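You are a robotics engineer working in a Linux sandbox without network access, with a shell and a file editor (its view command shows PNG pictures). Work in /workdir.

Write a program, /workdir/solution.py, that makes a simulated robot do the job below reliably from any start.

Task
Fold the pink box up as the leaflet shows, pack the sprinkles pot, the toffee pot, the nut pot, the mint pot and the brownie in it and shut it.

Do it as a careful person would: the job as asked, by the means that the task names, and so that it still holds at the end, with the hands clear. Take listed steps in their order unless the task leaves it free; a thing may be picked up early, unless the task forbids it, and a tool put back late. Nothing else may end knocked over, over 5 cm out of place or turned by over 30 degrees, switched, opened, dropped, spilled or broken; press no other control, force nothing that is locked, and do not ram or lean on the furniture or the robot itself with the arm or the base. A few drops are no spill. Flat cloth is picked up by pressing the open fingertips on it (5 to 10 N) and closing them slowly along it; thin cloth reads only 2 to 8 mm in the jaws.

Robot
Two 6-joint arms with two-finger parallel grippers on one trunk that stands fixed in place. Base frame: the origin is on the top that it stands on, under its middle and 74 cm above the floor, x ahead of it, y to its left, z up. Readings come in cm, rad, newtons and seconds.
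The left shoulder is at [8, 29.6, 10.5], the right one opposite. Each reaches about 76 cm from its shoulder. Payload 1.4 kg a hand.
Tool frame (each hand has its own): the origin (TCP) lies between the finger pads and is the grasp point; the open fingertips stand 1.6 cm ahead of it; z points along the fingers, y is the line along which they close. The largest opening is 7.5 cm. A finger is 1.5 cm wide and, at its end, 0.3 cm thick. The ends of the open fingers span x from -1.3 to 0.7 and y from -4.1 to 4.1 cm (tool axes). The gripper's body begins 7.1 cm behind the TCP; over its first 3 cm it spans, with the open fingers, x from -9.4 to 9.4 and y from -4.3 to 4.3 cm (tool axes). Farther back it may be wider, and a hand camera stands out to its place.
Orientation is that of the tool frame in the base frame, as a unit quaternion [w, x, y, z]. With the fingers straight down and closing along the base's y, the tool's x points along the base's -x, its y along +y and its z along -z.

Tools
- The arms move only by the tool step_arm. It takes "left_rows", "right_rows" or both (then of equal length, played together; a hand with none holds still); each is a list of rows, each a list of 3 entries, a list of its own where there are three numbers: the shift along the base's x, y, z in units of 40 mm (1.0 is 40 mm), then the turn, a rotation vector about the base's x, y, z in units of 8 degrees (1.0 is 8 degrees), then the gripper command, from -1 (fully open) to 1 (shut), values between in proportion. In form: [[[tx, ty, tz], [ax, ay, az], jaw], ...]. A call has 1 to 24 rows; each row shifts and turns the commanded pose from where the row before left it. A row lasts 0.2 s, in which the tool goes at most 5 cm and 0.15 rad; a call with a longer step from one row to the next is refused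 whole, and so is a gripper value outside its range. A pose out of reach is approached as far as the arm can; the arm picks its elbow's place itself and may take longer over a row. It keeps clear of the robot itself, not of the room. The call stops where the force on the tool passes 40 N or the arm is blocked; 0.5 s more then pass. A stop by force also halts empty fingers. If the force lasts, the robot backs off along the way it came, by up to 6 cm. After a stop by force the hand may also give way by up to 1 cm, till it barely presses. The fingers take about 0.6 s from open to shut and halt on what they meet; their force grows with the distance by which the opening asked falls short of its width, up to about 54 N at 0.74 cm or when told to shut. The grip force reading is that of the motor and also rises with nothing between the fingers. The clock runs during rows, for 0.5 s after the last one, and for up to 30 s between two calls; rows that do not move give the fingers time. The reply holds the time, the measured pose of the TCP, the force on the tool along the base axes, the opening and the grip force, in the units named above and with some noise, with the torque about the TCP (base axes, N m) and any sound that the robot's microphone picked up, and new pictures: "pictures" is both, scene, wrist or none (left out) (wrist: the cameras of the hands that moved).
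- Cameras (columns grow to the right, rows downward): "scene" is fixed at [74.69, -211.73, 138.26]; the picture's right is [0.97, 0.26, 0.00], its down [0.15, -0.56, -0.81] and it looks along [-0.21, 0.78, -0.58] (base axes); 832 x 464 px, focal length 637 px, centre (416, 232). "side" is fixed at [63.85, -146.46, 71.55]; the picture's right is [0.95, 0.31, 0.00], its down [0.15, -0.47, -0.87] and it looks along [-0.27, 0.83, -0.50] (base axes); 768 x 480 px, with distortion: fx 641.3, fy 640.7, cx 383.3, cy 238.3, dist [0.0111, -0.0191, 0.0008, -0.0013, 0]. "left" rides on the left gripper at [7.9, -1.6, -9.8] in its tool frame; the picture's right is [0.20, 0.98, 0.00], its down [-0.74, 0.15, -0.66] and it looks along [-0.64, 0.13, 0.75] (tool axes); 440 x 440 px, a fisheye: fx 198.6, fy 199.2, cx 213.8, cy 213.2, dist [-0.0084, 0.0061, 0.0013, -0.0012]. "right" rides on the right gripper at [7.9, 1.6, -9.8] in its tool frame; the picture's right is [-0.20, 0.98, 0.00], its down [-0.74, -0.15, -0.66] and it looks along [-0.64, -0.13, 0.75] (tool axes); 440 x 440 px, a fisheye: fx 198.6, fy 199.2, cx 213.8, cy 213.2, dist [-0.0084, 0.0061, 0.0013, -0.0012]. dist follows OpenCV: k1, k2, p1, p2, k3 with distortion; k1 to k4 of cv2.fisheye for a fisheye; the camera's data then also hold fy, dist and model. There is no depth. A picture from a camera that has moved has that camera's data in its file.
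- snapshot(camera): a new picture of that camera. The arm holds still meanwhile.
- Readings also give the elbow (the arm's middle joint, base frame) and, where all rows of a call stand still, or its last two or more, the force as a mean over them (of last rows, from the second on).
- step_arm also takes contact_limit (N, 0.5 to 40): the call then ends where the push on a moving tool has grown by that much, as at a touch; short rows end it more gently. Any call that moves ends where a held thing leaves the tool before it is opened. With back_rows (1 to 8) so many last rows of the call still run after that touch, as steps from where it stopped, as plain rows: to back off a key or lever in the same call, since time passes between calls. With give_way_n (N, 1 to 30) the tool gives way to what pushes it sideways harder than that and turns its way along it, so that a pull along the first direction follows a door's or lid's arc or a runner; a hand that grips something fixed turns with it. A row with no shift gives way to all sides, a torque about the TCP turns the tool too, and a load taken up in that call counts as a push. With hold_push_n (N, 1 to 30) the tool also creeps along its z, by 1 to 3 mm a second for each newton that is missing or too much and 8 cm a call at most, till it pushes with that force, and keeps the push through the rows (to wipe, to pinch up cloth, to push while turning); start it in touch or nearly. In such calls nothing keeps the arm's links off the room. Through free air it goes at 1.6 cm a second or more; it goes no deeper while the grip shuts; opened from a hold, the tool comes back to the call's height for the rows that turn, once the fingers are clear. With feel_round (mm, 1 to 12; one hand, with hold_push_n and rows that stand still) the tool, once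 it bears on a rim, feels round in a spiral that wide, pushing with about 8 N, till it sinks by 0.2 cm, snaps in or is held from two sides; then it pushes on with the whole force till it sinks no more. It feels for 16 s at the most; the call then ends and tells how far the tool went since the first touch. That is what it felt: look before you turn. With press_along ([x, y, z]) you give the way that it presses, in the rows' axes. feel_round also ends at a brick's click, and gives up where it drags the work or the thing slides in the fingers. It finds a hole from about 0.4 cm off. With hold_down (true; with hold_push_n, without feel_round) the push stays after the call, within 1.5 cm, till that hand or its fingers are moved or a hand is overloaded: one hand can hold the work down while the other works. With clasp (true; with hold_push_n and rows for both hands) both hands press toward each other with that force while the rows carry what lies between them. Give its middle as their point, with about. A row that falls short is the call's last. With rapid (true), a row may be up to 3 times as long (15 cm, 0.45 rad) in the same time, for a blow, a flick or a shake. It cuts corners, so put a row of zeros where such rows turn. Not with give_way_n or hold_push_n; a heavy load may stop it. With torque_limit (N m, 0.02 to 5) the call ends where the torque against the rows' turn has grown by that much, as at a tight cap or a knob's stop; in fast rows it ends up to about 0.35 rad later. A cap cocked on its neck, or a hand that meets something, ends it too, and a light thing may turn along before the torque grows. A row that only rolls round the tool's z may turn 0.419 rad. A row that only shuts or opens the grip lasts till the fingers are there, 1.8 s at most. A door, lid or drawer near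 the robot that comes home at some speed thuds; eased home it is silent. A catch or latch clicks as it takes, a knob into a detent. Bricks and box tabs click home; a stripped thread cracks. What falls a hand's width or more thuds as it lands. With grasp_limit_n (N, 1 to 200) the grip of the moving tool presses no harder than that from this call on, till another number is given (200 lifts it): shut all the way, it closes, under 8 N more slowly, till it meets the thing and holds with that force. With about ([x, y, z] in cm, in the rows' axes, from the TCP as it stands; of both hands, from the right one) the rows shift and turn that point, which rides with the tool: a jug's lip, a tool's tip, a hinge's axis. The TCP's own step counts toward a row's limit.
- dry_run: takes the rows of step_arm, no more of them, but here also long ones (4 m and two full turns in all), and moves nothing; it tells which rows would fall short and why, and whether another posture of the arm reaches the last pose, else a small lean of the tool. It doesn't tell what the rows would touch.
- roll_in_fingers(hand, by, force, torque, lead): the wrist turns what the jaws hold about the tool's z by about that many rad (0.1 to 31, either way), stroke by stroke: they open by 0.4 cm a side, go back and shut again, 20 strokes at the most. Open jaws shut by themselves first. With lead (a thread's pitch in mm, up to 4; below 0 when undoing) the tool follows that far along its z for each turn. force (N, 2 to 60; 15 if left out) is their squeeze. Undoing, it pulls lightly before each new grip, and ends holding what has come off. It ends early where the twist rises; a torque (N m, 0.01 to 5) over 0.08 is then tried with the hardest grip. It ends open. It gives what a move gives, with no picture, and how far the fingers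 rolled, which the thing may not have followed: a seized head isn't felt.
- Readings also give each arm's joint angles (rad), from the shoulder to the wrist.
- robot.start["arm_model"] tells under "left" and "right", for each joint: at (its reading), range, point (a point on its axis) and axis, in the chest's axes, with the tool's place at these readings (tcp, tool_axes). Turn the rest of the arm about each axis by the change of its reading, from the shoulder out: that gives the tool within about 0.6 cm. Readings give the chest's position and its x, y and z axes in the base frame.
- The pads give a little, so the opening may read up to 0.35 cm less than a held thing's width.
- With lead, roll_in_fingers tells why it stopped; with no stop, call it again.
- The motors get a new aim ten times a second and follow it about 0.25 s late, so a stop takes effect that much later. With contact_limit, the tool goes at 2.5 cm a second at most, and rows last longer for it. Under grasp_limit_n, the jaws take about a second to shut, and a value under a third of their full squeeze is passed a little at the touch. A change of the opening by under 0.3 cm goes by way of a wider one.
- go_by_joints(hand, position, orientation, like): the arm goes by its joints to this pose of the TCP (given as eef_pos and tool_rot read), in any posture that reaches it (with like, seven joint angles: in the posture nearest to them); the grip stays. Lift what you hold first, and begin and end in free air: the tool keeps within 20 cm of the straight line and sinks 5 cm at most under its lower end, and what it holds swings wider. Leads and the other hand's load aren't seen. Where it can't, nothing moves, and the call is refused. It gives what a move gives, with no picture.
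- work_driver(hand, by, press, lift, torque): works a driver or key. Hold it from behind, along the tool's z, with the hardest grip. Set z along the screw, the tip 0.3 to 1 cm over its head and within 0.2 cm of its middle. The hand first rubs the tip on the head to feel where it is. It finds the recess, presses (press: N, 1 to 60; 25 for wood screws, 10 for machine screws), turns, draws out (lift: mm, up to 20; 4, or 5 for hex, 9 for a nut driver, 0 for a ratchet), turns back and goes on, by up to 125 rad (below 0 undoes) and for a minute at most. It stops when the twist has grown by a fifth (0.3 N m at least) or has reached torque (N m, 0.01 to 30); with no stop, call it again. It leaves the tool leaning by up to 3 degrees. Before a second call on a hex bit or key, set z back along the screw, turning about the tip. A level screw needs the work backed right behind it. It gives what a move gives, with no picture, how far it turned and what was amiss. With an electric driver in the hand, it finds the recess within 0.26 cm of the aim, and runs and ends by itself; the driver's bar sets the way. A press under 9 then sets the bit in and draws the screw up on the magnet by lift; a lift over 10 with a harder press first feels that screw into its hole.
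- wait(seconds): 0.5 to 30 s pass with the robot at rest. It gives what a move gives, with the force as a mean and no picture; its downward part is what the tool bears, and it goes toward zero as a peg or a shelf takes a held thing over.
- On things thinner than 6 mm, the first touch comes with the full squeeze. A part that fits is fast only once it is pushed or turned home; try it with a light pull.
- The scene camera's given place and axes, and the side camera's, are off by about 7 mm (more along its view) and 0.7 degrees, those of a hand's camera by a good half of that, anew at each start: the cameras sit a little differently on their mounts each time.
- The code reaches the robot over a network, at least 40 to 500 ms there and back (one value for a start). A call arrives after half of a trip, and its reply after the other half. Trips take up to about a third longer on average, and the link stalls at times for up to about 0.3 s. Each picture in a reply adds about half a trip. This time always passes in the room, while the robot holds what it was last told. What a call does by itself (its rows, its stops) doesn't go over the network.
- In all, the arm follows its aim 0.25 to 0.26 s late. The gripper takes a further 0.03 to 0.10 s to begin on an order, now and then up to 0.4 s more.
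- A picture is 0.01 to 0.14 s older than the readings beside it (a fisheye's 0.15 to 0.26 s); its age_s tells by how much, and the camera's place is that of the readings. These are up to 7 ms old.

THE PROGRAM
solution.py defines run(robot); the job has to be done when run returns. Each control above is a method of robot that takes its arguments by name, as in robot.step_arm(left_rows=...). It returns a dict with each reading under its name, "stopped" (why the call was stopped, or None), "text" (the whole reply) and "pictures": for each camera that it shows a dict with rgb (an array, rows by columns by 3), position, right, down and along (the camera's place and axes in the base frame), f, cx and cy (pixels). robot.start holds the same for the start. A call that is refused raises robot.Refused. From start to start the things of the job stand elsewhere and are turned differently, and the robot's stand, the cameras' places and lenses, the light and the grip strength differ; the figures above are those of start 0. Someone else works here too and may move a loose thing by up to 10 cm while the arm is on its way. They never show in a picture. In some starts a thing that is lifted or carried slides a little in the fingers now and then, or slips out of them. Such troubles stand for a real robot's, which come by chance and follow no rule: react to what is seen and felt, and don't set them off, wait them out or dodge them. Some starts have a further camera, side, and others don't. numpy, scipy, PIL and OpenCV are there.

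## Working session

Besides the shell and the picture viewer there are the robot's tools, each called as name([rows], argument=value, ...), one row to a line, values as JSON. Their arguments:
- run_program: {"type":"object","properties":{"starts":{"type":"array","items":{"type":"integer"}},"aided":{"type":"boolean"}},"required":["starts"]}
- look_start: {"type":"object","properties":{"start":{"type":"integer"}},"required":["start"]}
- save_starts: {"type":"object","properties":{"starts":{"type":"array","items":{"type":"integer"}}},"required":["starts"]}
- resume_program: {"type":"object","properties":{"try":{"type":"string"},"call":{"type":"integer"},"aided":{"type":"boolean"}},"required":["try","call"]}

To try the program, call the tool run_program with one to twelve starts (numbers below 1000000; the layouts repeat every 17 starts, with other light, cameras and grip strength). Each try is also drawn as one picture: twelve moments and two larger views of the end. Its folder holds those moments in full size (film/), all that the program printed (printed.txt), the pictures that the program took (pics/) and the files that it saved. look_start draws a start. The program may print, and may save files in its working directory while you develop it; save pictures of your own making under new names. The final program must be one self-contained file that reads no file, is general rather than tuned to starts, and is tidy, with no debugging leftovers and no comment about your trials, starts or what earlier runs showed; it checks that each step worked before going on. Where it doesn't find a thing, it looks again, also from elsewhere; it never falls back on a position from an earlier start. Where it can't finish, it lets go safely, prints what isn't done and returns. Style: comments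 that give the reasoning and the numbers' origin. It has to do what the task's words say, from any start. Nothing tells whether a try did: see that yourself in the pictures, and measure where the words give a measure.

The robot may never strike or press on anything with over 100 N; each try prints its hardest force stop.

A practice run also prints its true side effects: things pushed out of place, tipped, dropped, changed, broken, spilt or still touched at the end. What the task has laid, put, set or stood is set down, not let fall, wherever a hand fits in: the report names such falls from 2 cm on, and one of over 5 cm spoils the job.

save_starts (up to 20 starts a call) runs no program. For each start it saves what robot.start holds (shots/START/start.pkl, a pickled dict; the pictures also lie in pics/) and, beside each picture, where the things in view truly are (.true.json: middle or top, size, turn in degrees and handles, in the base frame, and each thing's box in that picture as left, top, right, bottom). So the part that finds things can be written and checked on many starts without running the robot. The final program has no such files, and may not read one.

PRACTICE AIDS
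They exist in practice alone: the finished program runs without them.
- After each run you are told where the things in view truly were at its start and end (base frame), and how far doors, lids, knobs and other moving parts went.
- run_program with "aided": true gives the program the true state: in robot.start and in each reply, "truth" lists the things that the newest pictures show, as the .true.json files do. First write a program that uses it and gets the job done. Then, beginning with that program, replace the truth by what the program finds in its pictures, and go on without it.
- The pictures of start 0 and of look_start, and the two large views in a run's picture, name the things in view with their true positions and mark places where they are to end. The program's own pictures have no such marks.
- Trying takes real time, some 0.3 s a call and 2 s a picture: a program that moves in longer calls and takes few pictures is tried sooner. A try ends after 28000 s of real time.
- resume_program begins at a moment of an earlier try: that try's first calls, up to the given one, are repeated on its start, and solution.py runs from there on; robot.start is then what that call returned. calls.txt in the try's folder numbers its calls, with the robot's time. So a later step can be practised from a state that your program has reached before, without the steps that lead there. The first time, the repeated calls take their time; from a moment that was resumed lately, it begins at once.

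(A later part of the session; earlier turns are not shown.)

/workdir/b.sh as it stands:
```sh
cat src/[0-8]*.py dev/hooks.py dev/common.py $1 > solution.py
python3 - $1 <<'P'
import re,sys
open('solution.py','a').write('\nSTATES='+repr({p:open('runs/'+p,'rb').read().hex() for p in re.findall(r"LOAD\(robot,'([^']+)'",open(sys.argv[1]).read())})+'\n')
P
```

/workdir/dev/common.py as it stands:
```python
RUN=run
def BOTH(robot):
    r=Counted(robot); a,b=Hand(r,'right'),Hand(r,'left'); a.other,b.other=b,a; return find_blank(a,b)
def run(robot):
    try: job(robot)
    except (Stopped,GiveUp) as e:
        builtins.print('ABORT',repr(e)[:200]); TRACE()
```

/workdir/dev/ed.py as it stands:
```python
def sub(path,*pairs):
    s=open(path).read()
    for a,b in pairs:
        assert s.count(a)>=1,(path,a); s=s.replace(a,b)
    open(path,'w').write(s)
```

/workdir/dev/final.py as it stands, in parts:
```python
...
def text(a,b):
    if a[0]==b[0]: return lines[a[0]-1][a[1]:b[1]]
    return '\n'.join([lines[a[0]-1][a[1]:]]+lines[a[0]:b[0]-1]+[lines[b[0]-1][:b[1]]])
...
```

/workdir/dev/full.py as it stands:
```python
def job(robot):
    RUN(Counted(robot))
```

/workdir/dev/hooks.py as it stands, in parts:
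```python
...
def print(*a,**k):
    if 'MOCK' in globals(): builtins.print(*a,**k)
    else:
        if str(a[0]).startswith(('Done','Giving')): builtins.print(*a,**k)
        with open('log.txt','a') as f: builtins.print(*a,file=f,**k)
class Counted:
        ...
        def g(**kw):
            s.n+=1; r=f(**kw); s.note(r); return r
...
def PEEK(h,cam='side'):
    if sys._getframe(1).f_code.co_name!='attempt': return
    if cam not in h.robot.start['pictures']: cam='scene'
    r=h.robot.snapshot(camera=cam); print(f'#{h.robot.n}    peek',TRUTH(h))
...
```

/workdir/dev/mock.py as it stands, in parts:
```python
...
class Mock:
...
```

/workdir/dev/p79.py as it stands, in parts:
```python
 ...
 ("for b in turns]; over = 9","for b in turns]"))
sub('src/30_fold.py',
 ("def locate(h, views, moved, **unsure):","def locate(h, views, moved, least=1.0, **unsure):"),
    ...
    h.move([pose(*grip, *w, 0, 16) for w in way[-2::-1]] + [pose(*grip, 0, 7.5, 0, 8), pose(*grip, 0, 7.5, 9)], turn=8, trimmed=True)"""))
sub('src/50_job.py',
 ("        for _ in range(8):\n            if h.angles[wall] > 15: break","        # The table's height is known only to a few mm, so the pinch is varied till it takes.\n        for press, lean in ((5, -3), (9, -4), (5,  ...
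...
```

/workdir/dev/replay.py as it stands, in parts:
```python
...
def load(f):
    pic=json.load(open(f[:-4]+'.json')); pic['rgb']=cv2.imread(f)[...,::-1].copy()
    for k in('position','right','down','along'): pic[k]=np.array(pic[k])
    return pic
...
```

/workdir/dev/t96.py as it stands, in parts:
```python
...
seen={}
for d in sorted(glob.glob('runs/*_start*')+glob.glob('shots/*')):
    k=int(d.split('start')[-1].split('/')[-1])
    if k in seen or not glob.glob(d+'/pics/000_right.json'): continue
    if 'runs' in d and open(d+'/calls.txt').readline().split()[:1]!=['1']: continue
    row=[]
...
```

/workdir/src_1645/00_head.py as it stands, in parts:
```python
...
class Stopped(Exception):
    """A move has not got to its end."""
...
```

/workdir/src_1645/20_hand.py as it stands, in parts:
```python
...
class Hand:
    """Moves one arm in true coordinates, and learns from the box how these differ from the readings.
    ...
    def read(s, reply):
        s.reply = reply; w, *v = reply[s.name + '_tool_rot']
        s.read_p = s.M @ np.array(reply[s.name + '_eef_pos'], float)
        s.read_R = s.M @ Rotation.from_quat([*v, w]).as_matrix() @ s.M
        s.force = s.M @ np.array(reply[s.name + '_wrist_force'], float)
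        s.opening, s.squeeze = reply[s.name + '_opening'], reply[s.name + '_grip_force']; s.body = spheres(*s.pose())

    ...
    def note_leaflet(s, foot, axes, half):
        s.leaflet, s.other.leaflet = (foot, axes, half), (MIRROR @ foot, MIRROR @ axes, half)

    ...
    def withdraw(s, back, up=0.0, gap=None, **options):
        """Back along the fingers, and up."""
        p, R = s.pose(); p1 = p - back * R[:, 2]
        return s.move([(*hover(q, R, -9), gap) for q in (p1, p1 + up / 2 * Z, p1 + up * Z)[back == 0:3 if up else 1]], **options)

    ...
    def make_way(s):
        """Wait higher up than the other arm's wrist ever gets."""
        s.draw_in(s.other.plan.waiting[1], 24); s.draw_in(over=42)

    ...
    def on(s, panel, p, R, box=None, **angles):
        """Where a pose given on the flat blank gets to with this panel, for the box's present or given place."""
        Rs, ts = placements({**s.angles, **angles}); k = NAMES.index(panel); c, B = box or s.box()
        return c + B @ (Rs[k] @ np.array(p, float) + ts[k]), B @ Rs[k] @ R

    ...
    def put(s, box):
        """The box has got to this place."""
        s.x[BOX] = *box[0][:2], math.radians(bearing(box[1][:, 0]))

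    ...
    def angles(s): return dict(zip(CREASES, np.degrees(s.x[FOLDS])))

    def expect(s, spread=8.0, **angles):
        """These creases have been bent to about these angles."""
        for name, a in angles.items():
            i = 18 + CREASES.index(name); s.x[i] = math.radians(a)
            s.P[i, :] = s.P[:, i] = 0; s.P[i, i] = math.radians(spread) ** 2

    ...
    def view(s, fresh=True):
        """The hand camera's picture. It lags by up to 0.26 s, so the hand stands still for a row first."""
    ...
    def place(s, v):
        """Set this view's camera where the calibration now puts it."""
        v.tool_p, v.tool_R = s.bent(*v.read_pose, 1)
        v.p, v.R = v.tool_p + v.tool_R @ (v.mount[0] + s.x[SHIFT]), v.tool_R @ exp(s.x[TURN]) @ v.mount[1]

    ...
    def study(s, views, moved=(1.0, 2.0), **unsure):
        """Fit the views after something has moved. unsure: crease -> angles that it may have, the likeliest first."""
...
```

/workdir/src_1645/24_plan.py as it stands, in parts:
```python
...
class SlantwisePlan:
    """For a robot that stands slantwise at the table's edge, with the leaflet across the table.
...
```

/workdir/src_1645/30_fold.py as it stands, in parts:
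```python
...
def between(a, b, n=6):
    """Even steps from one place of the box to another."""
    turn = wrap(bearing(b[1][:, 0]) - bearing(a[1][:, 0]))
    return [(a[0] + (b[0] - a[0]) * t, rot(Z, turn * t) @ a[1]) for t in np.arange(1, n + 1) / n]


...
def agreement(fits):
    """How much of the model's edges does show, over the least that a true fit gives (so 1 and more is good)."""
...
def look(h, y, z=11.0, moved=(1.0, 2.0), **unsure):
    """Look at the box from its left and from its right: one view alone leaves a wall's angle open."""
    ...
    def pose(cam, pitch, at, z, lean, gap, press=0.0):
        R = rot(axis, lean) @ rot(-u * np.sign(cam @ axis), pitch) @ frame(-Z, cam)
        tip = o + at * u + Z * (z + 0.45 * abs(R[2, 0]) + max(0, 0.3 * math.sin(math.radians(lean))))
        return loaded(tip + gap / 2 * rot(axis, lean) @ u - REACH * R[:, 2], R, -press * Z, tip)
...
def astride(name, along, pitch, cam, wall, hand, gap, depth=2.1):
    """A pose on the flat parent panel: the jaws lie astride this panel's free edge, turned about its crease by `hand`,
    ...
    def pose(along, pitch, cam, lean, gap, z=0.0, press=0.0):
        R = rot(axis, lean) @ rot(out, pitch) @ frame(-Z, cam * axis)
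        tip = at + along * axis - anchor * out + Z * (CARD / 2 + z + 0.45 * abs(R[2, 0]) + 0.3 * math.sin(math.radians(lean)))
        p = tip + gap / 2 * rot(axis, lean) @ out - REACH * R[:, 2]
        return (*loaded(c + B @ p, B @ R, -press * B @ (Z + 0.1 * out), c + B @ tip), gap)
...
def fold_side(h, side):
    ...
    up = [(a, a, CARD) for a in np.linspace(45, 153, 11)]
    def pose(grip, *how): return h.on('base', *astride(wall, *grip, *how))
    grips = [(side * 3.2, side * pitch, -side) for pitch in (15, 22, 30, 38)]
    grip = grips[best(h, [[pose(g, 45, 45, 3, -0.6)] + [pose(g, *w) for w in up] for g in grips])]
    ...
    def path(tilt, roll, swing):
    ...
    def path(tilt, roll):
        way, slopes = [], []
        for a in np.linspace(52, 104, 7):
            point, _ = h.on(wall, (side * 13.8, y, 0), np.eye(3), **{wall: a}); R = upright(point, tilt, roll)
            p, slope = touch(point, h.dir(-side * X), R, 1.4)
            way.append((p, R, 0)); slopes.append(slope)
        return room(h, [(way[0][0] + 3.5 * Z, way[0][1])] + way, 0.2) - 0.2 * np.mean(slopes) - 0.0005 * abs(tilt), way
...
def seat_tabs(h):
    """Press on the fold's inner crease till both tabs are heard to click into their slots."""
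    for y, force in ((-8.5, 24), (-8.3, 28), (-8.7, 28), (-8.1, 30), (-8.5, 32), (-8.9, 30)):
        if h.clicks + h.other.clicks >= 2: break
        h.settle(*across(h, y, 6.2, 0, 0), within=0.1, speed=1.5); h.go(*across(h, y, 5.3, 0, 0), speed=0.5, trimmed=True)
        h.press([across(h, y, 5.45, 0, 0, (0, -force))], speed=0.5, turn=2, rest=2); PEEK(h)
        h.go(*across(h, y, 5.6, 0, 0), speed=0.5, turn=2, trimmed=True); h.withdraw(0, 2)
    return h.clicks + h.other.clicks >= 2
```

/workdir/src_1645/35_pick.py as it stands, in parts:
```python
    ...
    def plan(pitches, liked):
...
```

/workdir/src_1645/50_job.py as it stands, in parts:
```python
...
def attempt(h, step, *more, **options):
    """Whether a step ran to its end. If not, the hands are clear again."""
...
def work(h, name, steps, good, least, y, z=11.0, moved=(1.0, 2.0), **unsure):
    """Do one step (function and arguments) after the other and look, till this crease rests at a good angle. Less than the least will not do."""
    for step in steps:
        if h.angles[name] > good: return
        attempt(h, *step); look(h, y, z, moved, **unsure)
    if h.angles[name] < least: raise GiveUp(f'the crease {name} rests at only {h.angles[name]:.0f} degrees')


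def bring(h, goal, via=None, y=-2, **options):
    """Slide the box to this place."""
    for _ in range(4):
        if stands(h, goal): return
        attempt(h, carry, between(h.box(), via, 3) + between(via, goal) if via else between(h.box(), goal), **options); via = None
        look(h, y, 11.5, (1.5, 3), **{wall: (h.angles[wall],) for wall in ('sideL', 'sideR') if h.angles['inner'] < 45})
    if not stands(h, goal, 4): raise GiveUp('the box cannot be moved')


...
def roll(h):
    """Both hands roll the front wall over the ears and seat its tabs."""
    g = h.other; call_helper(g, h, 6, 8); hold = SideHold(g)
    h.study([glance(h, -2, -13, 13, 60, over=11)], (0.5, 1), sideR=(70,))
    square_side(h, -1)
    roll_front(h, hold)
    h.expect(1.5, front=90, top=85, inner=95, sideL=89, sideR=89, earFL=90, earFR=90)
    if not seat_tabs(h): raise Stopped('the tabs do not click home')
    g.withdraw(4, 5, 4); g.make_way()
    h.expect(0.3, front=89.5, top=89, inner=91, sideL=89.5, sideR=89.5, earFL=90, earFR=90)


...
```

View /workdir/m.png

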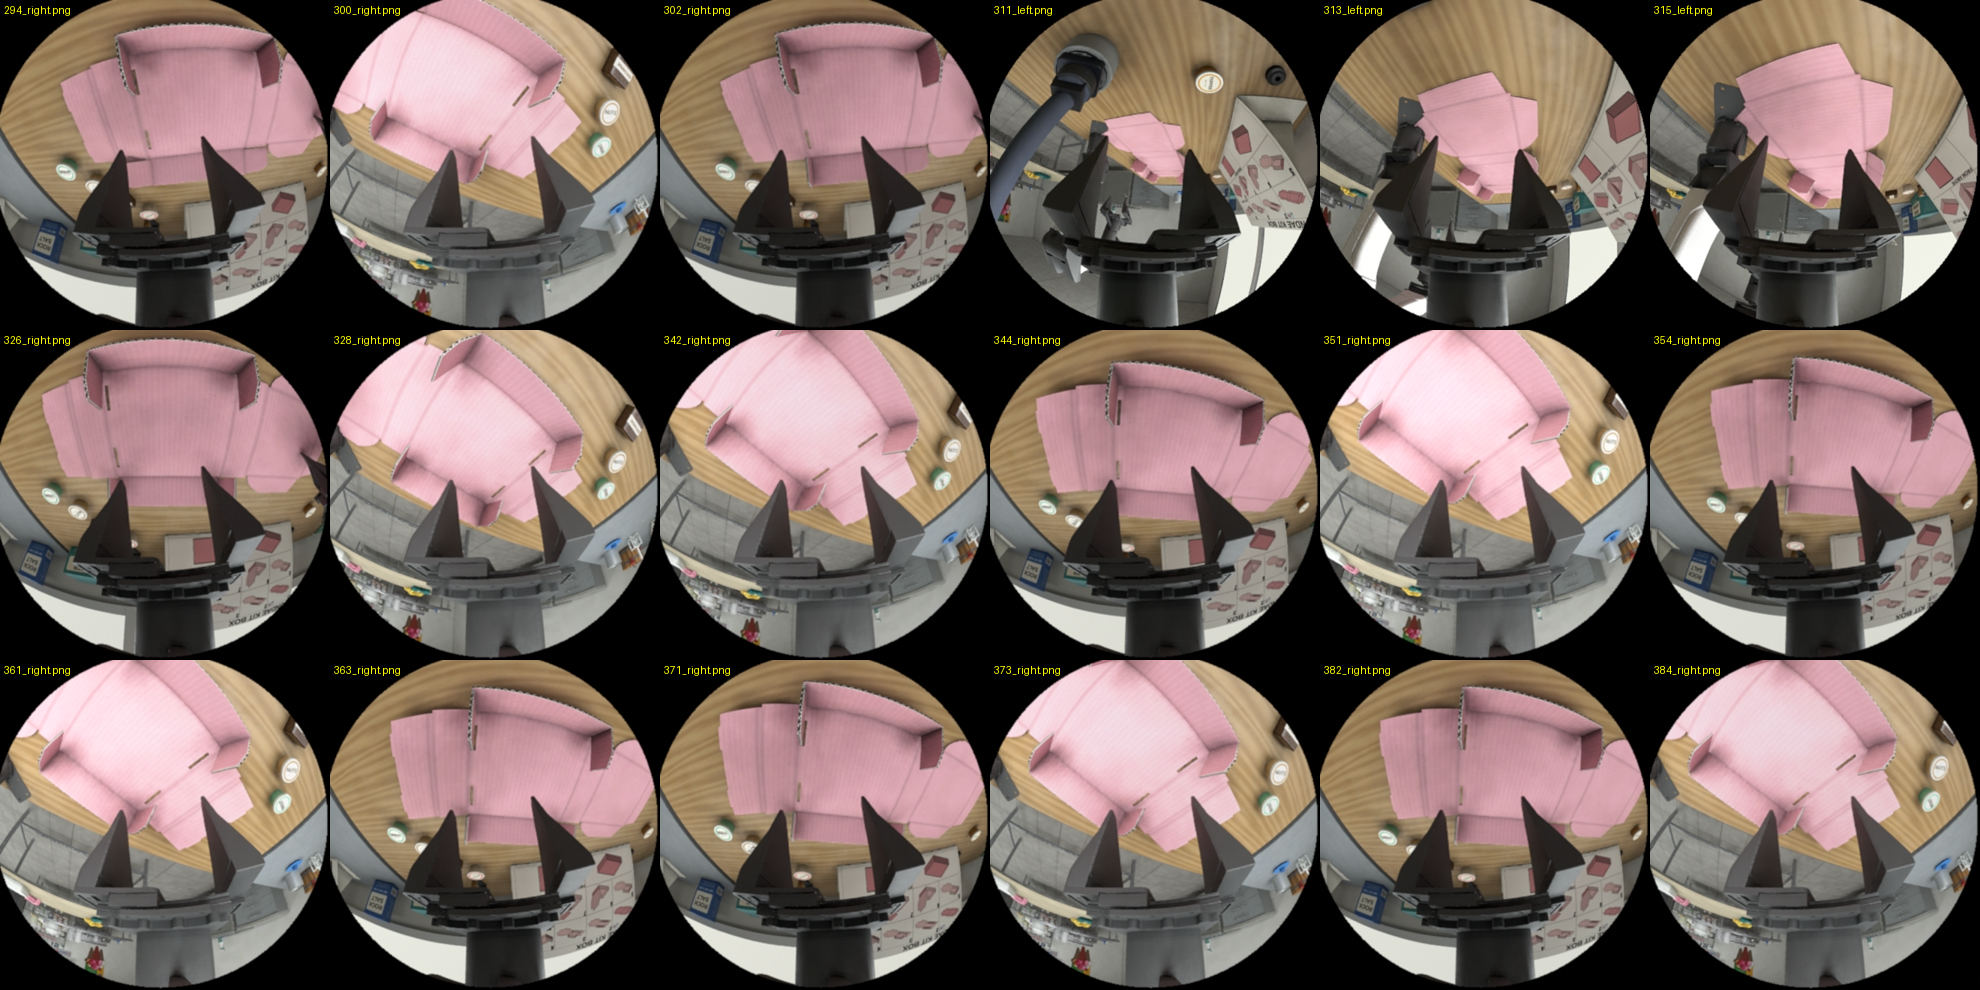

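View /workdir/runs/089_start183/film.png

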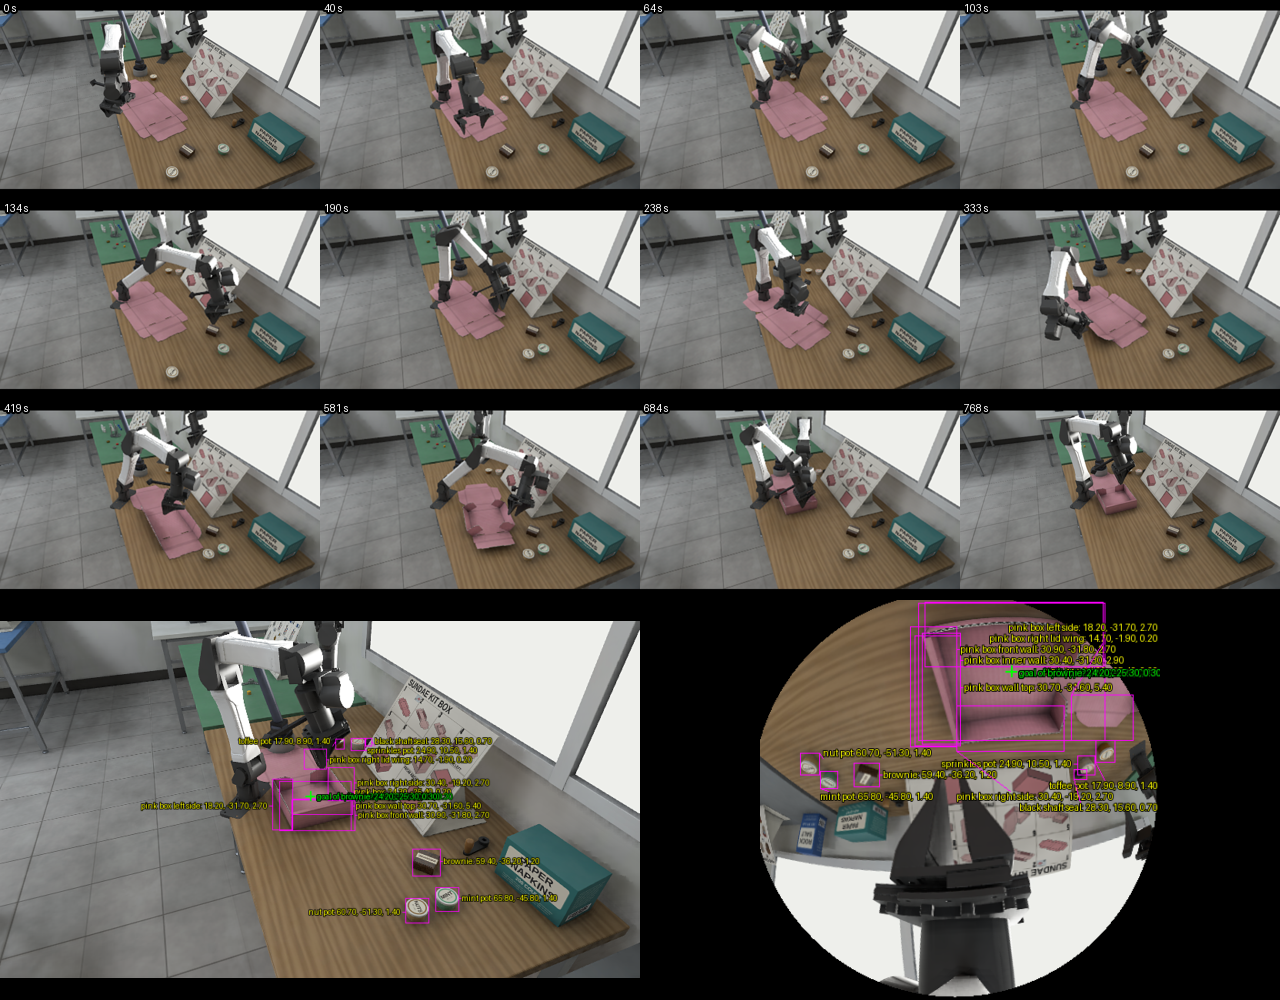

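```bash
cd /workdir && ls -ld --time-style=+%T runs/08[3-6]_* | awk '{print $6,$7}' | tr '\n' ' '; sh b.sh dev/full.py; cat > dev/r181.py <<'P'
import sys,glob,pickle; sys.path.insert(0,'dev'); sys.path.insert(0,'.')
import numpy as np, replay as R, solution as S
S.FIT=lambda *a:None
m=R.Mock('089_start181'); h=S.BOTH(m); pickle.dump((h.x,h.P),open('/tmp/c181.pkl','wb'))
files=sorted(glob.glob('runs/089_start181/pics/*_right.png')); print([f[-13:-10] for f in files[-36:]], [f[-14:] for f in glob.glob('runs/089_start181/pics/*scene.png')])
def views(*ns):
    out=[]
    for n in ns: m.files=[f'runs/089_start181/pics/{n}_right.png']; out.append(h.view())
    return out
x,P=h.x.copy(),h.P.copy()
for ns,box,front in (((300,302),h.plan.ears,0),((326,328),h.plan.ears,0),((342,344),h.plan.level,15),((351,354),S.place((34.7,-39.1),30),17),((382,384),S.place((34.7,-39.1),30),17)):
    vs=views(*ns)
    for guesses in ((72,),(72,55,38)):
        h.x,h.P=x.copy(),P.copy(); h.put(box); h.expect(3,earFL=92,earFR=92,earBL=92,earBR=88)
        fits=h.study(vs,(1.5,4),sideL=guesses,sideR=guesses,front=(front,))
        print(ns,guesses,round(S.agreement(fits),2),[round(f['score']) for f in fits],{k:round(a) for k,a in h.angles.items() if abs(a)>2},h.x[15:17],round(np.degrees(h.x[17])),file=sys.stderr)
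P
timeout 100 python3 dev/r181.py 2>&1 | tail -14 | cut -c1-400; grep -h -A3 "carry:14[0-9][0-9] " runs/086_start164/log.txt | grep -v "^#" | cut -c1-330 | head -12
```

```text
14:44:52 runs/083_start119 14:45:23 runs/083_start123 14:48:42 runs/083_start126 14:33:23 runs/083_start128 14:48:03 runs/083_start129 14:23:48 runs/083_start132 15:36:53 runs/085_start138 15:35:23 runs/085_start139 15:39:49 runs/085_start142 15:40:10 runs/085_start144 15:36:57 runs/085_start145 15:04:37 runs/085_start147 15:04:31 runs/085_start148 15:36:15 runs/085_start150 15:37:31 runs/085_start152 16:21:31 runs/086_start154 16:21:55 runs/086_start163 16:23:24 runs/086_start164 16:05:03 runs/086_start165 16:24:38 runs/086_start166 16:25:38 runs/086_start168 (300, 302) (72,) 1.65 [168, 196] {'sideL': 63, 'earFL': 95, 'earBL': 93, 'sideR': 75, 'earFR': 92, 'earBR': 89} [ 37.21 -39.06] 45
(300, 302) (72, 55, 38) 1.72 [200, 217] {'sideL': 62, 'earFL': 95, 'earBL': 93, 'sideR': 49, 'earFR': 91, 'earBR': 88} [ 37.32 -39.09] 45
(326, 328) (72,) 1.73 [272, 159] {'sideL': 64, 'earFL': 93, 'earBL': 92, 'sideR': 58, 'earFR': 92, 'earBR': 88} [ 36.52 -40.87] 42
(326, 328) (72, 55, 38) 1.78 [273, 193] {'sideL': 63, 'earFL': 93, 'earBL': 92, 'sideR': 39, 'earFR': 92, 'earBR': 86} [ 36.55 -40.86] 42
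(342, 344) (72,) 1.64 [94, 254] {'front': 18, 'sideL': 60, 'earFL': 94, 'earBL': 94, 'sideR': 71, 'earFR': 93, 'earBR': 89} [ 36.59 -37.67] 31
(342, 344) (72, 55, 38) 1.77 [181, 265] {'front': 19, 'sideL': 60, 'earFL': 94, 'earBL': 94, 'sideR': 41, 'earFR': 93, 'earBR': 87} [ 36.7  -37.66] 31
(351, 354) (72,) 1.58 [74, 252] {'front': 18, 'sideL': 61, 'earFL': 94, 'earBL': 93, 'sideR': 64, 'earFR': 98, 'earBR': 91} [ 36.6  -37.81] 31
(351, 354) (72, 55, 38) 1.66 [130, 264] {'front': 19, 'sideL': 60, 'earFL': 94, 'earBL': 93, 'sideR': 40, 'earFR': 92, 'earBR': 88} [ 36.71 -37.86] 30
(382, 384) (72,) 1.6 [244, 96] {'front': 18, 'sideL': 68, 'earFL': 92, 'earBL': 91, 'sideR': 62, 'earFR': 92, 'earBR': 88} [ 36.33 -38.77] 30
(382, 384) (72, 55, 38) 1.66 [248, 148] {'front': 19, 'sideL': 58, 'earFL': 91, 'earBL': 95, 'sideR': 39, 'earFR': 92, 'earBR': 88} [ 36.35 -38.78] 30
   SEARCHED [1.59 0.   0.  ]
   footing 1.8700564971751412 0.7570621468926554
['126', '130', '143', '157', '161', '176', '189', '193', '207', '211', '227', '230', '239', '243', '263', '265', '273', '275', '283', '285', '291', '294', '300', '302', '326', '328', '342', '344', '351', '354', '361', '363', '371', '373', '382', '384'] ['/000_scene.png']
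plan carry:1442 0 0.3
--
plan carry:1442 2 0.14
plan carry:1442 42 0.25
   !! margin 0.01 row 16 of 19 carry:1443 [0.01 0.69 0.95 1.52 2.15 0.99] [0.04 0.03 0.02 0.02 0.01 0.05 0.08] [ 46.75 -35.46  11.77]
   !! margin 0.02 row 0 of 9 bring:2081 [0.53 0.35 1.52 1.52 2.11 1.34] [0.02 0.04 0.07 0.08] [ 33.72 -19.42  10.95]
--
plan carry:1442 33 0.27
   !! margin -0.0 row 14 of 17 carry:1443 [ 0.9   0.25  1.77  1.54  2.01 -1.45] [ 0.05  0.04  0.03  0.01 -0.    0.08  0.17] [ 29.87 -17.72  12.32]
   !! margin 0.01 row 0 of 16 bring:2081 [ 0.92  0.34  1.69  1.53  2.   -1.38] [0.01 0.02 0.04 0.05] [ 30.55 -15.48  11.26]
--
plan carry:1442 30 0.27
```

```bash
cd /workdir && cat > dev/r181b.py <<'P'
import sys,glob,pickle,time; sys.path.insert(0,'dev'); sys.path.insert(0,'.')
import numpy as np, replay as R, solution as S
S.FIT=lambda *a:None
m=R.Mock('089_start181'); h=S.Hand(m,'right'); h.other=S.Hand(m,'left'); h.other.other=h; h.plan=S.SlantwisePlan(); h.note_leaflet(*h.plan.leaflet)
x,P=pickle.load(open('/tmp/c181.pkl','rb'))
def views(*ns):
    out=[]
    for n in ns: m.files=[f'runs/089_start181/pics/{n}_right.png']; out.append(h.view())
    return out
h.x,h.P=x.copy(),P.copy()
for ns,box in (((189,193),h.plan.walls),((207,211),None),((227,230),None),((239,243),h.plan.ears),((263,265),None),((273,275),None),((283,285),None),((291,294),None),((300,302),None)):
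    vs=views(*ns); t=time.time()
    if box: h.put(box)
    e=(0,20) if ns[0]<250 else (92,0,55)
    fits=h.study(vs,(1.5,4),sideL=(72,55,26),sideR=(72,55,38,26),earBL=e,earBR=e,earFL=e,earFR=e)
    print(ns,round(time.time()-t,1),round(S.agreement(fits),2),[round(f['score']) for f in fits],{k:round(a) for k,a in h.angles.items() if abs(a)>2},h.x[15:17],round(np.degrees(h.x[17])),file=sys.stderr)
P
timeout 100 python3 dev/r181b.py 2>&1 | tail -14 | cut -c1-400 &
python3 - <<'P'
from PIL import Image, ImageDraw
ns='189 193 207 211 227 230 239 243 263 265 273 275 283 285 291 294 300 302'.split()
W=Image.new('RGB',(6*300,3*300))
for k,n in enumerate(ns):
    im=Image.open(f'/workdir/runs/089_start181/pics/{n}_right.png').convert('RGB').crop((30,0,410,300)).resize((300,237)); ImageDraw.Draw(im).text((4,4),n,fill='yellow')
    W.paste(im,(k%6*300,k//6*240))
W.crop((0,0,1800,720)).save('/workdir/m.png')
P
wait
```

```text
(189, 193) 1.1 1.7 [315, 251] {'sideL': 26, 'earFL': 15, 'sideR': 27, 'earFR': 21} [ 27.16 -38.22] 64
(207, 211) 1.1 1.7 [266, 237] {'sideL': 76, 'earFL': 2, 'sideR': 25, 'earFR': 22} [ 27.82 -39.05] 61
(227, 230) 1.1 1.68 [174, 272] {'sideL': 73, 'earFL': 3, 'sideR': 51} [ 25.32 -42.35] 57
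(239, 243) 1.1 1.75 [211, 255] {'sideL': 75, 'earFL': 3, 'sideR': 50, 'earFR': 20} [ 37.29 -38.55] 46
(263, 265) 1.5 1.83 [266, 214] {'sideL': 60, 'earFL': 2, 'earBL': 95, 'sideR': 57, 'earFR': 16} [ 37.37 -38.77] 45
(273, 275) 1.5 1.76 [262, 240] {'sideL': 60, 'earFL': 3, 'earBL': 94, 'sideR': 38, 'earFR': 20} [ 37.37 -38.72] 45
(283, 285) 1.6 1.81 [269, 260] {'sideL': 61, 'earFL': 3, 'earBL': 94, 'sideR': 39, 'earFR': 20, 'earBR': 95} [ 37.38 -38.76] 45
(291, 294) 1.6 1.7 [214, 241] {'sideL': 59, 'earFL': 97, 'earBL': 97, 'sideR': 40, 'earFR': 19, 'earBR': 77} [ 37.39 -38.81] 46
(300, 302) 1.6 1.67 [191, 242] {'sideL': 58, 'earFL': 96, 'earBL': 97, 'sideR': 37, 'earFR': 96} [ 37.34 -38.82] 46
```

View /workdir/m.png

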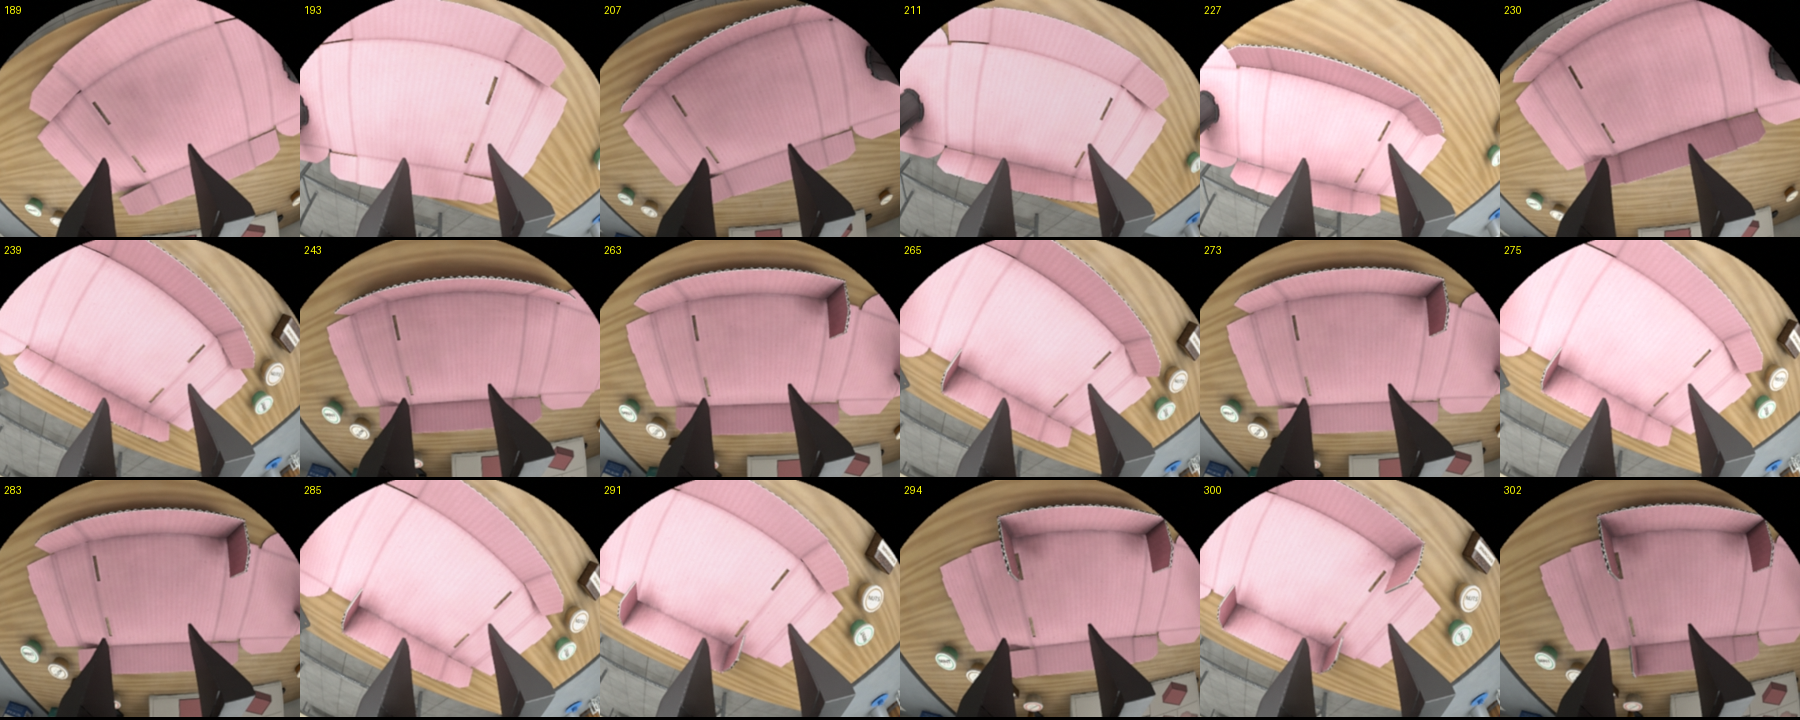

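```bash
cd /workdir && grep -n -E "sideR|saved" runs/086_start168/log.txt | cut -c1-300 | sed -n 6,30p
```

```text
213:#204    peek BOX[26.6,-42.1,0.2] 64 tilt0 earFR=19 sideL=75 sideR=99
220:#213    fit r 133/168+248/328 165/196+179/218 A=1.7 box[ 25.2 -44.1] 60.1 sideR=50~0.8 earFR=17~1.0 earBR=-1~0.8 | T: BOX[24.8,-44.3,0.2] 60 tilt0 earFL=2 earFR=19 sideL=75 sideR=51
232:#227    fit r 158/189+249/306 117/145+208/289 A=1.8 box[ 25.1 -43.5] 60.6 sideR=78~0.5 earFR=1~0.5 earBR=-2~0.7 | T: BOX[24.7,-43.8,0.2] 60 tilt0 earFL=2 earFR=2 sideL=75 sideR=75
233:=== saved side_walls at call 227
243:#238    fit r 138/169+224/293 178/196+200/310 A=1.7 box[ 37.2 -38.6] 46.2 sideL=76~0.6 sideR=77~0.5 | T: BOX[36.9,-39.1,0.2] 46 tilt0 earFL=2 earFR=2 sideL=76 sideR=74
260:#258    fit r 179/199+173/287 128/154+214/287 A=1.7 box[ 37.3 -38.9] 46.0 earBL=95~0.7 sideL=62~1.0 | T: BOX[37.0,-39.3,0.2] 46 tilt0 earBL=96 earFR=2 sideL=59 sideR=74
267:#267    fit r 185/203+189/290 142/160+192/292 A=1.7 box[ 37.3 -38.9] 46.1 earBR=95~0.7 sideR=66~0.9 | T: BOX[37.0,-39.3,0.2] 46 tilt0 earBL=96 earBR=90 sideL=59 sideR=65
274:#275    fit r 168/174+186/290 138/149+165/275 A=1.8 box[ 37.3 -39.1] 46.1 earFL=95~0.6 sideL=60~0.9 | T: BOX[37.1,-39.3,0.2] 46 tilt0 earFL=95 earFR=2 sideR=65
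281:#283    fit r 132/150+151/248 163/170+182/293 A=1.7 box[ 37.2 -39. ] 46.3 earFR=98~0.5 sideR=64~1.0 | T: BOX[37.1,-39.3,0.2] 46 tilt0 earFL=95 earFR=95 sideL=59
285:=== saved ears at call 286
297:#299    fit r 107/127+147/232 145/180+194/285 A=1.6 box[ 36.6 -37.8] 32.4 sideL=60~0.7 sideR=71~1.0 front=19~0.5 | T: BOX[36.3,-38.3,0.2] 32 tilt0 earBL=96 earBR=90 earFL=94 earFR=94 front=18 sideL=59 sideR=59
307:#310    fit r 97/121+115/192 148/210+173/302 A=1.5 box[ 23.5 -25.1] 46.6 sideL=68~0.6 sideR=72~0.7 | T: BOX[23.3,-25.4,0.2] 46 tilt0 earBL=95 earBR=90 earFL=94 earFR=94 front=17 sideL=68 sideR=69
317:#321    fit r 180/211+164/287 59/86+126/223 A=1.5 box[ 24.  -23.8] 44.0 sideL=72~0.6 sideR=71~1.0 | T: BOX[23.7,-24.1,0.2] 44 tilt0 earBL=95 earBR=90 earFL=94 earFR=94 front=17 sideL=68 sideR=72
318:=== saved roll at call 321
325:#330    fit l 175/247+258/349 134/138+240/347 100/103+207/293 A=1.8 box[24.3 23.9] 136.2  | T: BOX[23.7,-24.1,0.2] 44 tilt0 earBL=95 earBR=90 earFL=94 earFR=94 sideL=68 sideR=72
332:#336    fit r 75/85+96/149 A=1.7 box[ 24.1 -23.9] 44.2 sideR=75~1.7 | T: BOX[24.0,-24.2,0.2] 44 tilt0 earBL=95 earBR=90 earFL=94 earFR=94 front=17 sideR=72
486:=== saved front_wall at call 436
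489:#441    fit r 98/115+145/258 39/46+97/171 A=1.6 box[ 23.7 -24. ] 44.9  | T: BOX[23.6,-24.2,0.2] 45 tilt0 earBL=95 earBR=89 earFL=90 earFR=90 front=89 inner=91 sideL=89 sideR=89 top=88
499:#452    fit r 63/66+149/267 106/110+159/252 A=1.8 box[ 37.4 -38.8] 44.5  | T: BOX[37.2,-39.2,0.2] 44 tilt0 earBL=95 earBR=89 earFL=90 earFR=90 front=89 inner=91 sideL=89 sideR=90 top=88
511:#466    fit r 138/175+216/266 150/172+151/259 A=1.7 box[ 47.8 -63.4] 48.6 back=17~0.5 lid=-1~0.6 | T: BOX[47.3,-64.0,0.2] 48 tilt0 back=17 earBL=94 earBR=89 sideL=89 sideR=90
512:=== saved far at call 466
528:#482    fit r 144/170+217/268 139/151+146/234 A=1.8 box[ 47.6 -62.3] 48.4 flap=66~0.5 back=14~0.5 lid=-2~0.7 | T: BOX[47.2,-62.6,0.2] 48 tilt0 back=14 earBL=94 earBR=89 flap=63 lid=-2 sideL=89 sideR=90
545:#502    fit r 137/147+125/210 121/130+178/255 A=1.8 box[ 47.8 -62.1] 48.9 flap=86~0.4 back=13~0.4 | T: BOX[47.2,-62.7,0.2] 48 tilt0 back=14 earBL=94 earBR=89 flap=82 lid=-2 sideL=89 sideR=90
559:#517    fit r 61/82+228/308 132/165+106/148 A=1.7 box[ 48.  -63.6] 49.3 wingL=62~1.0 back=12~0.5 lid=-0~0.6 | T: BOX[47.2,-64.2,0.2] 48 tilt0 back=14 earBL=94 earBR=88 flap=82 lid=-2 sideL=89 sideR=90 wingL=60
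572:#531    fit r 90/117+167/278 59/76+118/186 A=1.6 box[ 49.4 -63.7] 48.7 wingR=72~1.2 back=12~0.5 lid=-1~0.6 | T: BOX[48.9,-64.1,0.2] 49 tilt0 back=14 earBL=94 earBR=88 flap=81 lid=-2 sideL=89 sideR=90 wingL=60 wingR=70
```

```bash
cd /workdir && python3 - <<'P'
import sys; sys.path.insert(0,'dev')
from ed import sub
sub('src/30_fold.py',
("""    def pose(grip, *how): return h.on('base', *astride(wall, *grip, *how))
""","""    def pose(grip, angle, *how):
        # From 100 degrees on, the raised ear props the wall up. The hand gives it room till the ear lies slanted enough to slide.
        p, R = h.on('base', *astride(wall, *grip, angle, *how))
        return p + Z * np.interp(angle, (77, 110, 131, 153), (0, 0.7, 0.7, 0)), R
"""),
("""(-8.5, 32), (-8.9, 30)):""","""(-8.5, 34), (-8.9, 32), (-8.3, 38), (-8.6, 38)):"""),
("""(0, -force))], speed=0.5, turn=2, rest=2); PEEK(h)""","""(0, -force))], speed=0.5, turn=2, rest=2, may_stop=True); PEEK(h)"""))
sub('src/50_job.py',
("""        attempt(h, *step); look(h, y, z, moved, **unsure)
""","""        # A step that is stopped may shift the box by 4 cm, and one look then finds its place but not its creases.
        if not attempt(h, *step): look(h, y, z + 1, (3, 5), **unsure)
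        look(h, y, z, moved, **unsure)
"""),
("""        attempt(h, carry, between(h.box(), via, 3) + between(via, goal) if via else between(h.box(), goal), **options); via = None
        look(h, y, 11.5, (1.5, 3), **{wall: (h.angles[wall],) for wall in ('sideL', 'sideR') if h.angles['inner'] < 45})
""","""        way, via = between(h.box(), via, 3) + between(via, goal) if via else between(h.box(), goal), None
        # A wall that the jaws miss may lean farther out than was thought.
        flatter = () if attempt(h, carry, way, **options) else (45,)
        look(h, y, 11.5, (1.5, 3), **{wall: (h.angles[wall], *flatter) for wall in ('sideL', 'sideR') if h.angles['inner'] < 45})
"""),
("""    if not seat_tabs(h): raise Stopped('the tabs do not click home')
    g.withdraw(4, 5, 4); g.make_way()
""","""    heard = seat_tabs(h)
    g.withdraw(4, 5, 4); g.make_way()
    if not heard:
        # Only tabs that are in their slots keep the wall from springing open once both hands are off it.
        print('The tabs were not both heard to click, so the front wall is checked by sight.')
        look(h, -4, 13, (1.5, 3), front=(90, 45), inner=(95, 45))
        if min(h.angles['front'], h.angles['inner']) < 70: raise Stopped('the tabs do not stay in their slots')
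"""))
P
sh b.sh dev/full.py; cat > dev/r181c.py <<'P'
exec(open('dev/r181b.py').read().split('for ns,box')[0])
h.put(S.place((27.8,-39),61)); h.expect(3,sideL=76,sideR=25,earFR=22); h.study(views(207,211),(1,2)); x,P=h.x.copy(),h.P.copy()
vs=views(227,230); u=dict(sideR=(80,50,25),earFR=(-2,15),earBR=(-2,))
for ms in (((1,2),),((3,5),(1,2))):
    h.x,h.P=x.copy(),P.copy()
    for k,mv in enumerate(ms):
        fits=h.study(vs[::-1] if k else vs,mv,**u)
        print(mv,round(S.agreement(fits),2),[round(f['score']) for f in fits],{k:round(a) for k,a in h.angles.items() if abs(a)>2},h.x[15:17],round(np.degrees(h.x[17])),file=sys.stderr)
P
cat > dev/r_tray.py <<'P'
import sys,glob,re; sys.path.insert(0,'dev'); sys.path.insert(0,'.')
import numpy as np, replay as R, solution as S
S.FIT=lambda *a:None
run=sys.argv[1]; m=R.Mock(run); h=S.BOTH(m)
fs=sorted(glob.glob(f'runs/{run}/pics/*_right.png')); n=[int(f[-13:-10]) for f in fs]; k=int(np.argmax(np.diff(n)))+1
vs=[]
for f in fs[k:k+2]: m.files=[f]; vs.append(h.view())
h.put(S.place((23.9,-24.5),44)); h.expect(1.5,front=90,top=85,inner=95,sideL=89,sideR=89,earFL=90,earFR=90,earBL=94,earBR=92)
fits=h.study(vs,(1.5,3),front=(90,45),inner=(95,45))
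print(fs[k],round(S.agreement(fits),2),{k:round(a) for k,a in h.angles.items() if abs(a)>2},h.x[15:17],file=sys.stderr)
P
(timeout 60 python3 dev/r181c.py 2>&1 | tail -4; timeout 60 python3 dev/r_tray.py 089_start177 2>&1 | grep runs/;  timeout 60 python3 dev/r_tray.py 088_start184 2>&1 | grep runs/) | cut -c1-300 &
timeout 100 python3 dev/mock.py 13 > m13.txt 2>&1; wait; grep -E "FAILED|Error|fold_side|heard" m13.txt | grep -v "^#" | cut -c1-200; tail -n 2 m13.txt; grep -n click dev/mock.py
```

```text
(1, 2) 1.61 [155, 187] {'sideL': 78, 'sideR': 80, 'earFR': 16} [ 25.27 -42.39] 57
(3, 5) 1.72 [187, 260] {'sideL': 78, 'sideR': 51, 'earFR': 20} [ 25.3  -42.36] 57
(1, 2) 1.71 [263, 176] {'sideL': 78, 'sideR': 51, 'earFR': 20} [ 25.2  -42.28] 57
runs/089_start177/pics/457_right.png 1.78 {'front': 88, 'top': 85, 'inner': 44, 'sideL': 92, 'earFL': 90, 'earBL': 94, 'sideR': 90, 'earFR': 90, 'earBR': 92} [ 23.68 -24.42]
runs/088_start184/pics/400_right.png 1.98 {'front': 89, 'top': 85, 'inner': 94, 'sideL': 89, 'earFL': 90, 'earBL': 93, 'sideR': 89, 'earFR': 90, 'earBR': 92} [ 24.27 -24.51]
plan fold_side:1427 0 0.13
plan fold_side:1427 0 0.13
Done: the box is folded, packed and shut.
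mock done
```

```bash
cd /workdir && python3 - <<'P'
import sys,glob,os,time,collections; sys.path.insert(0,'dev')
from ed import sub
sub('src/50_job.py',("front=(90, 45), inner=(95, 45))","front=(90, 45))"),("if min(h.angles['front'], h.angles['inner']) < 70:","if h.angles['front'] < 75:"))
g=collections.defaultdict(list)
for d in glob.glob('runs/*_start*'): g[d[5:8]].append(d)
f=lambda t:time.strftime('%H:%M',time.gmtime(t))
for k in sorted(g):
    if len(g[k])>=7 or k in('089',):
        print(k,[(f(min(os.path.getmtime(p) for p in glob.glob(d+'/*')+glob.glob(d+'/pics/*'))),f(os.path.getmtime(d)),sum(1 for _ in open(d+'/calls.txt'))) for d in g[k] if os.path.exists(d+'/calls.txt')])
P
python3 dev/final.py && python3 -c "import solution" && cp solution.py final_1905.py && cp -r src src_1905 && diff final_1647.py solution.py
```

```text
059 [('00:00', '12:29', 33), ('00:00', '12:29', 33), ('00:00', '12:29', 33), ('00:00', '12:29', 33), ('00:00', '12:29', 33), ('00:00', '12:29', 33), ('00:00', '12:29', 33), ('00:00', '12:29', 33)]
074 [('00:00', '12:29', 55), ('00:00', '12:29', 52), ('00:00', '12:29', 402), ('00:00', '12:29', 409), ('00:00', '12:29', 114), ('00:00', '12:29', 54), ('00:00', '12:29', 199), ('00:00', '12:29', 113)]
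076 [('00:00', '12:29', 102), ('00:00', '12:29', 677), ('00:00', '12:29', 698), ('00:00', '12:29', 687), ('00:00', '12:29', 749), ('00:00', '12:29', 673), ('00:00', '12:29', 700), ('00:00', '12:29', 723), ('00:00', '12:29', 778), ('00:00', '12:29', 754), ('00:00', '12:29', 662), ('00:00', '12:29', 755)]
077 [('00:00', '12:29', 558), ('00:00', '12:29', 579), ('00:00', '12:29', 539), ('00:00', '12:29', 668), ('00:00', '12:29', 583), ('00:00', '12:29', 552), ('00:00', '12:29', 745), ('00:00', '12:29', 388), ('00:00', '12:29', 338), ('00:00', '12:29', 548), ('00:00', '12:29', 59)]
078 [('00:00', '12:29', 780), ('00:00', '12:29', 285), ('00:00', '12:29', 790), ('00:00', '12:29', 894), ('00:00', '12:29', 715), ('00:00', '12:29', 923), ('00:00', '12:29', 47), ('00:00', '12:29', 722), ('00:00', '12:29', 304), ('00:00', '12:29', 737), ('00:00', '12:29', 712), ('00:00', '12:29', 794)]
085 [('00:00', '15:36', 708), ('00:00', '15:36', 726), ('00:00', '15:40', 673), ('00:00', '15:36', 724), ('00:00', '15:37', 758), ('00:00', '15:04', 81), ('00:00', '15:04', 88), ('00:00', '15:35', 674), ('00:00', '15:39', 742)]
089 [('00:00', '18:31', 405), ('00:00', '18:54', 733), ('00:00', '18:52', 734), ('00:00', '18:30', 335)]
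unused []
2762 lines, longest 120
1682,1683c1682,1686
<     def pose(grip, *how):
<         return h.on('base', *astride(wall, *grip, *how))
---
>     def pose(grip, angle, *how):
>         # From 100 degrees on, the raised ear props the wall up. The hand gives it room till the ear lies slanted enough
>         # to slide.
>         p, R = h.on('base', *astride(wall, *grip, angle, *how))
>         return p + Z * np.interp(angle, (77, 110, 131, 153), (0, 0.7, 0.7, 0)), R
2007c2010
<     for y, force in ((-8.5, 24), (-8.3, 28), (-8.7, 28), (-8.1, 30), (-8.5, 32), (-8.9, 30)):
---
>     for y, force in ((-8.5, 24), (-8.3, 28), (-8.7, 28), (-8.1, 30), (-8.5, 34), (-8.9, 32), (-8.3, 38), (-8.6, 38)):
2012c2015
<         h.press([across(h, y, 5.45, 0, 0, (0, -force))], speed=0.5, turn=2, rest=2)
---
>         h.press([across(h, y, 5.45, 0, 0, (0, -force))], speed=0.5, turn=2, rest=2, may_stop=True)
2580c2583,2585
<         attempt(h, *step)
---
>         # A step that is stopped may shift the box by 4 cm, and one look then finds its place but not its creases.
>         if not attempt(h, *step):
>             look(h, y, z + 1, (3, 5), **unsure)
2591,2593c2596,2600
<         attempt(h, carry, between(h.box(), via, 3) + between(via, goal) if via else between(h.box(), goal), **options)
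<         via = None
<         look(h, y, 11.5, (1.5, 3), **{wall: (h.angles[wall],) for wall in ('sideL', 'sideR') if h.angles['inner'] < 45})
---
>         way, via = between(h.box(), via, 3) + between(via, goal) if via else between(h.box(), goal), None
>         # A wall that the jaws miss may lean farther out than was thought.
>         flatter = () if attempt(h, carry, way, **options) else (45,)
>         look(h, y, 11.5, (1.5, 3),
>              **{wall: (h.angles[wall], *flatter) for wall in ('sideL', 'sideR') if h.angles['inner'] < 45})
2669,2670c2676
<     if not seat_tabs(h):
<         raise Stopped('the tabs do not click home')
---
>     heard = seat_tabs(h)
2672a2679,2684
>     if not heard:
>         # Only tabs that are in their slots keep the wall from springing open once both hands are off it.
>         print('The tabs were not both heard to click, so the front wall is checked by sight.')
>         look(h, -4, 13, (1.5, 3), front=(90, 45))
>         if h.angles['front'] < 75:
>             raise Stopped('the tabs do not stay in their slots')
```

```bash
cd /workdir; for r in 076 078; do for d in runs/${r}_*; do stat -c '%w' $d | cut -c12-16; done | tr '\n' ' '; echo; done
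```

```text
12:29 12:29 12:29 12:29 12:29 12:29 12:29 12:29 12:29 12:29 12:29 12:29 
12:29 12:29 12:29 12:29 12:29 12:29 12:29 12:29 12:29 12:29 12:29 12:29 
```

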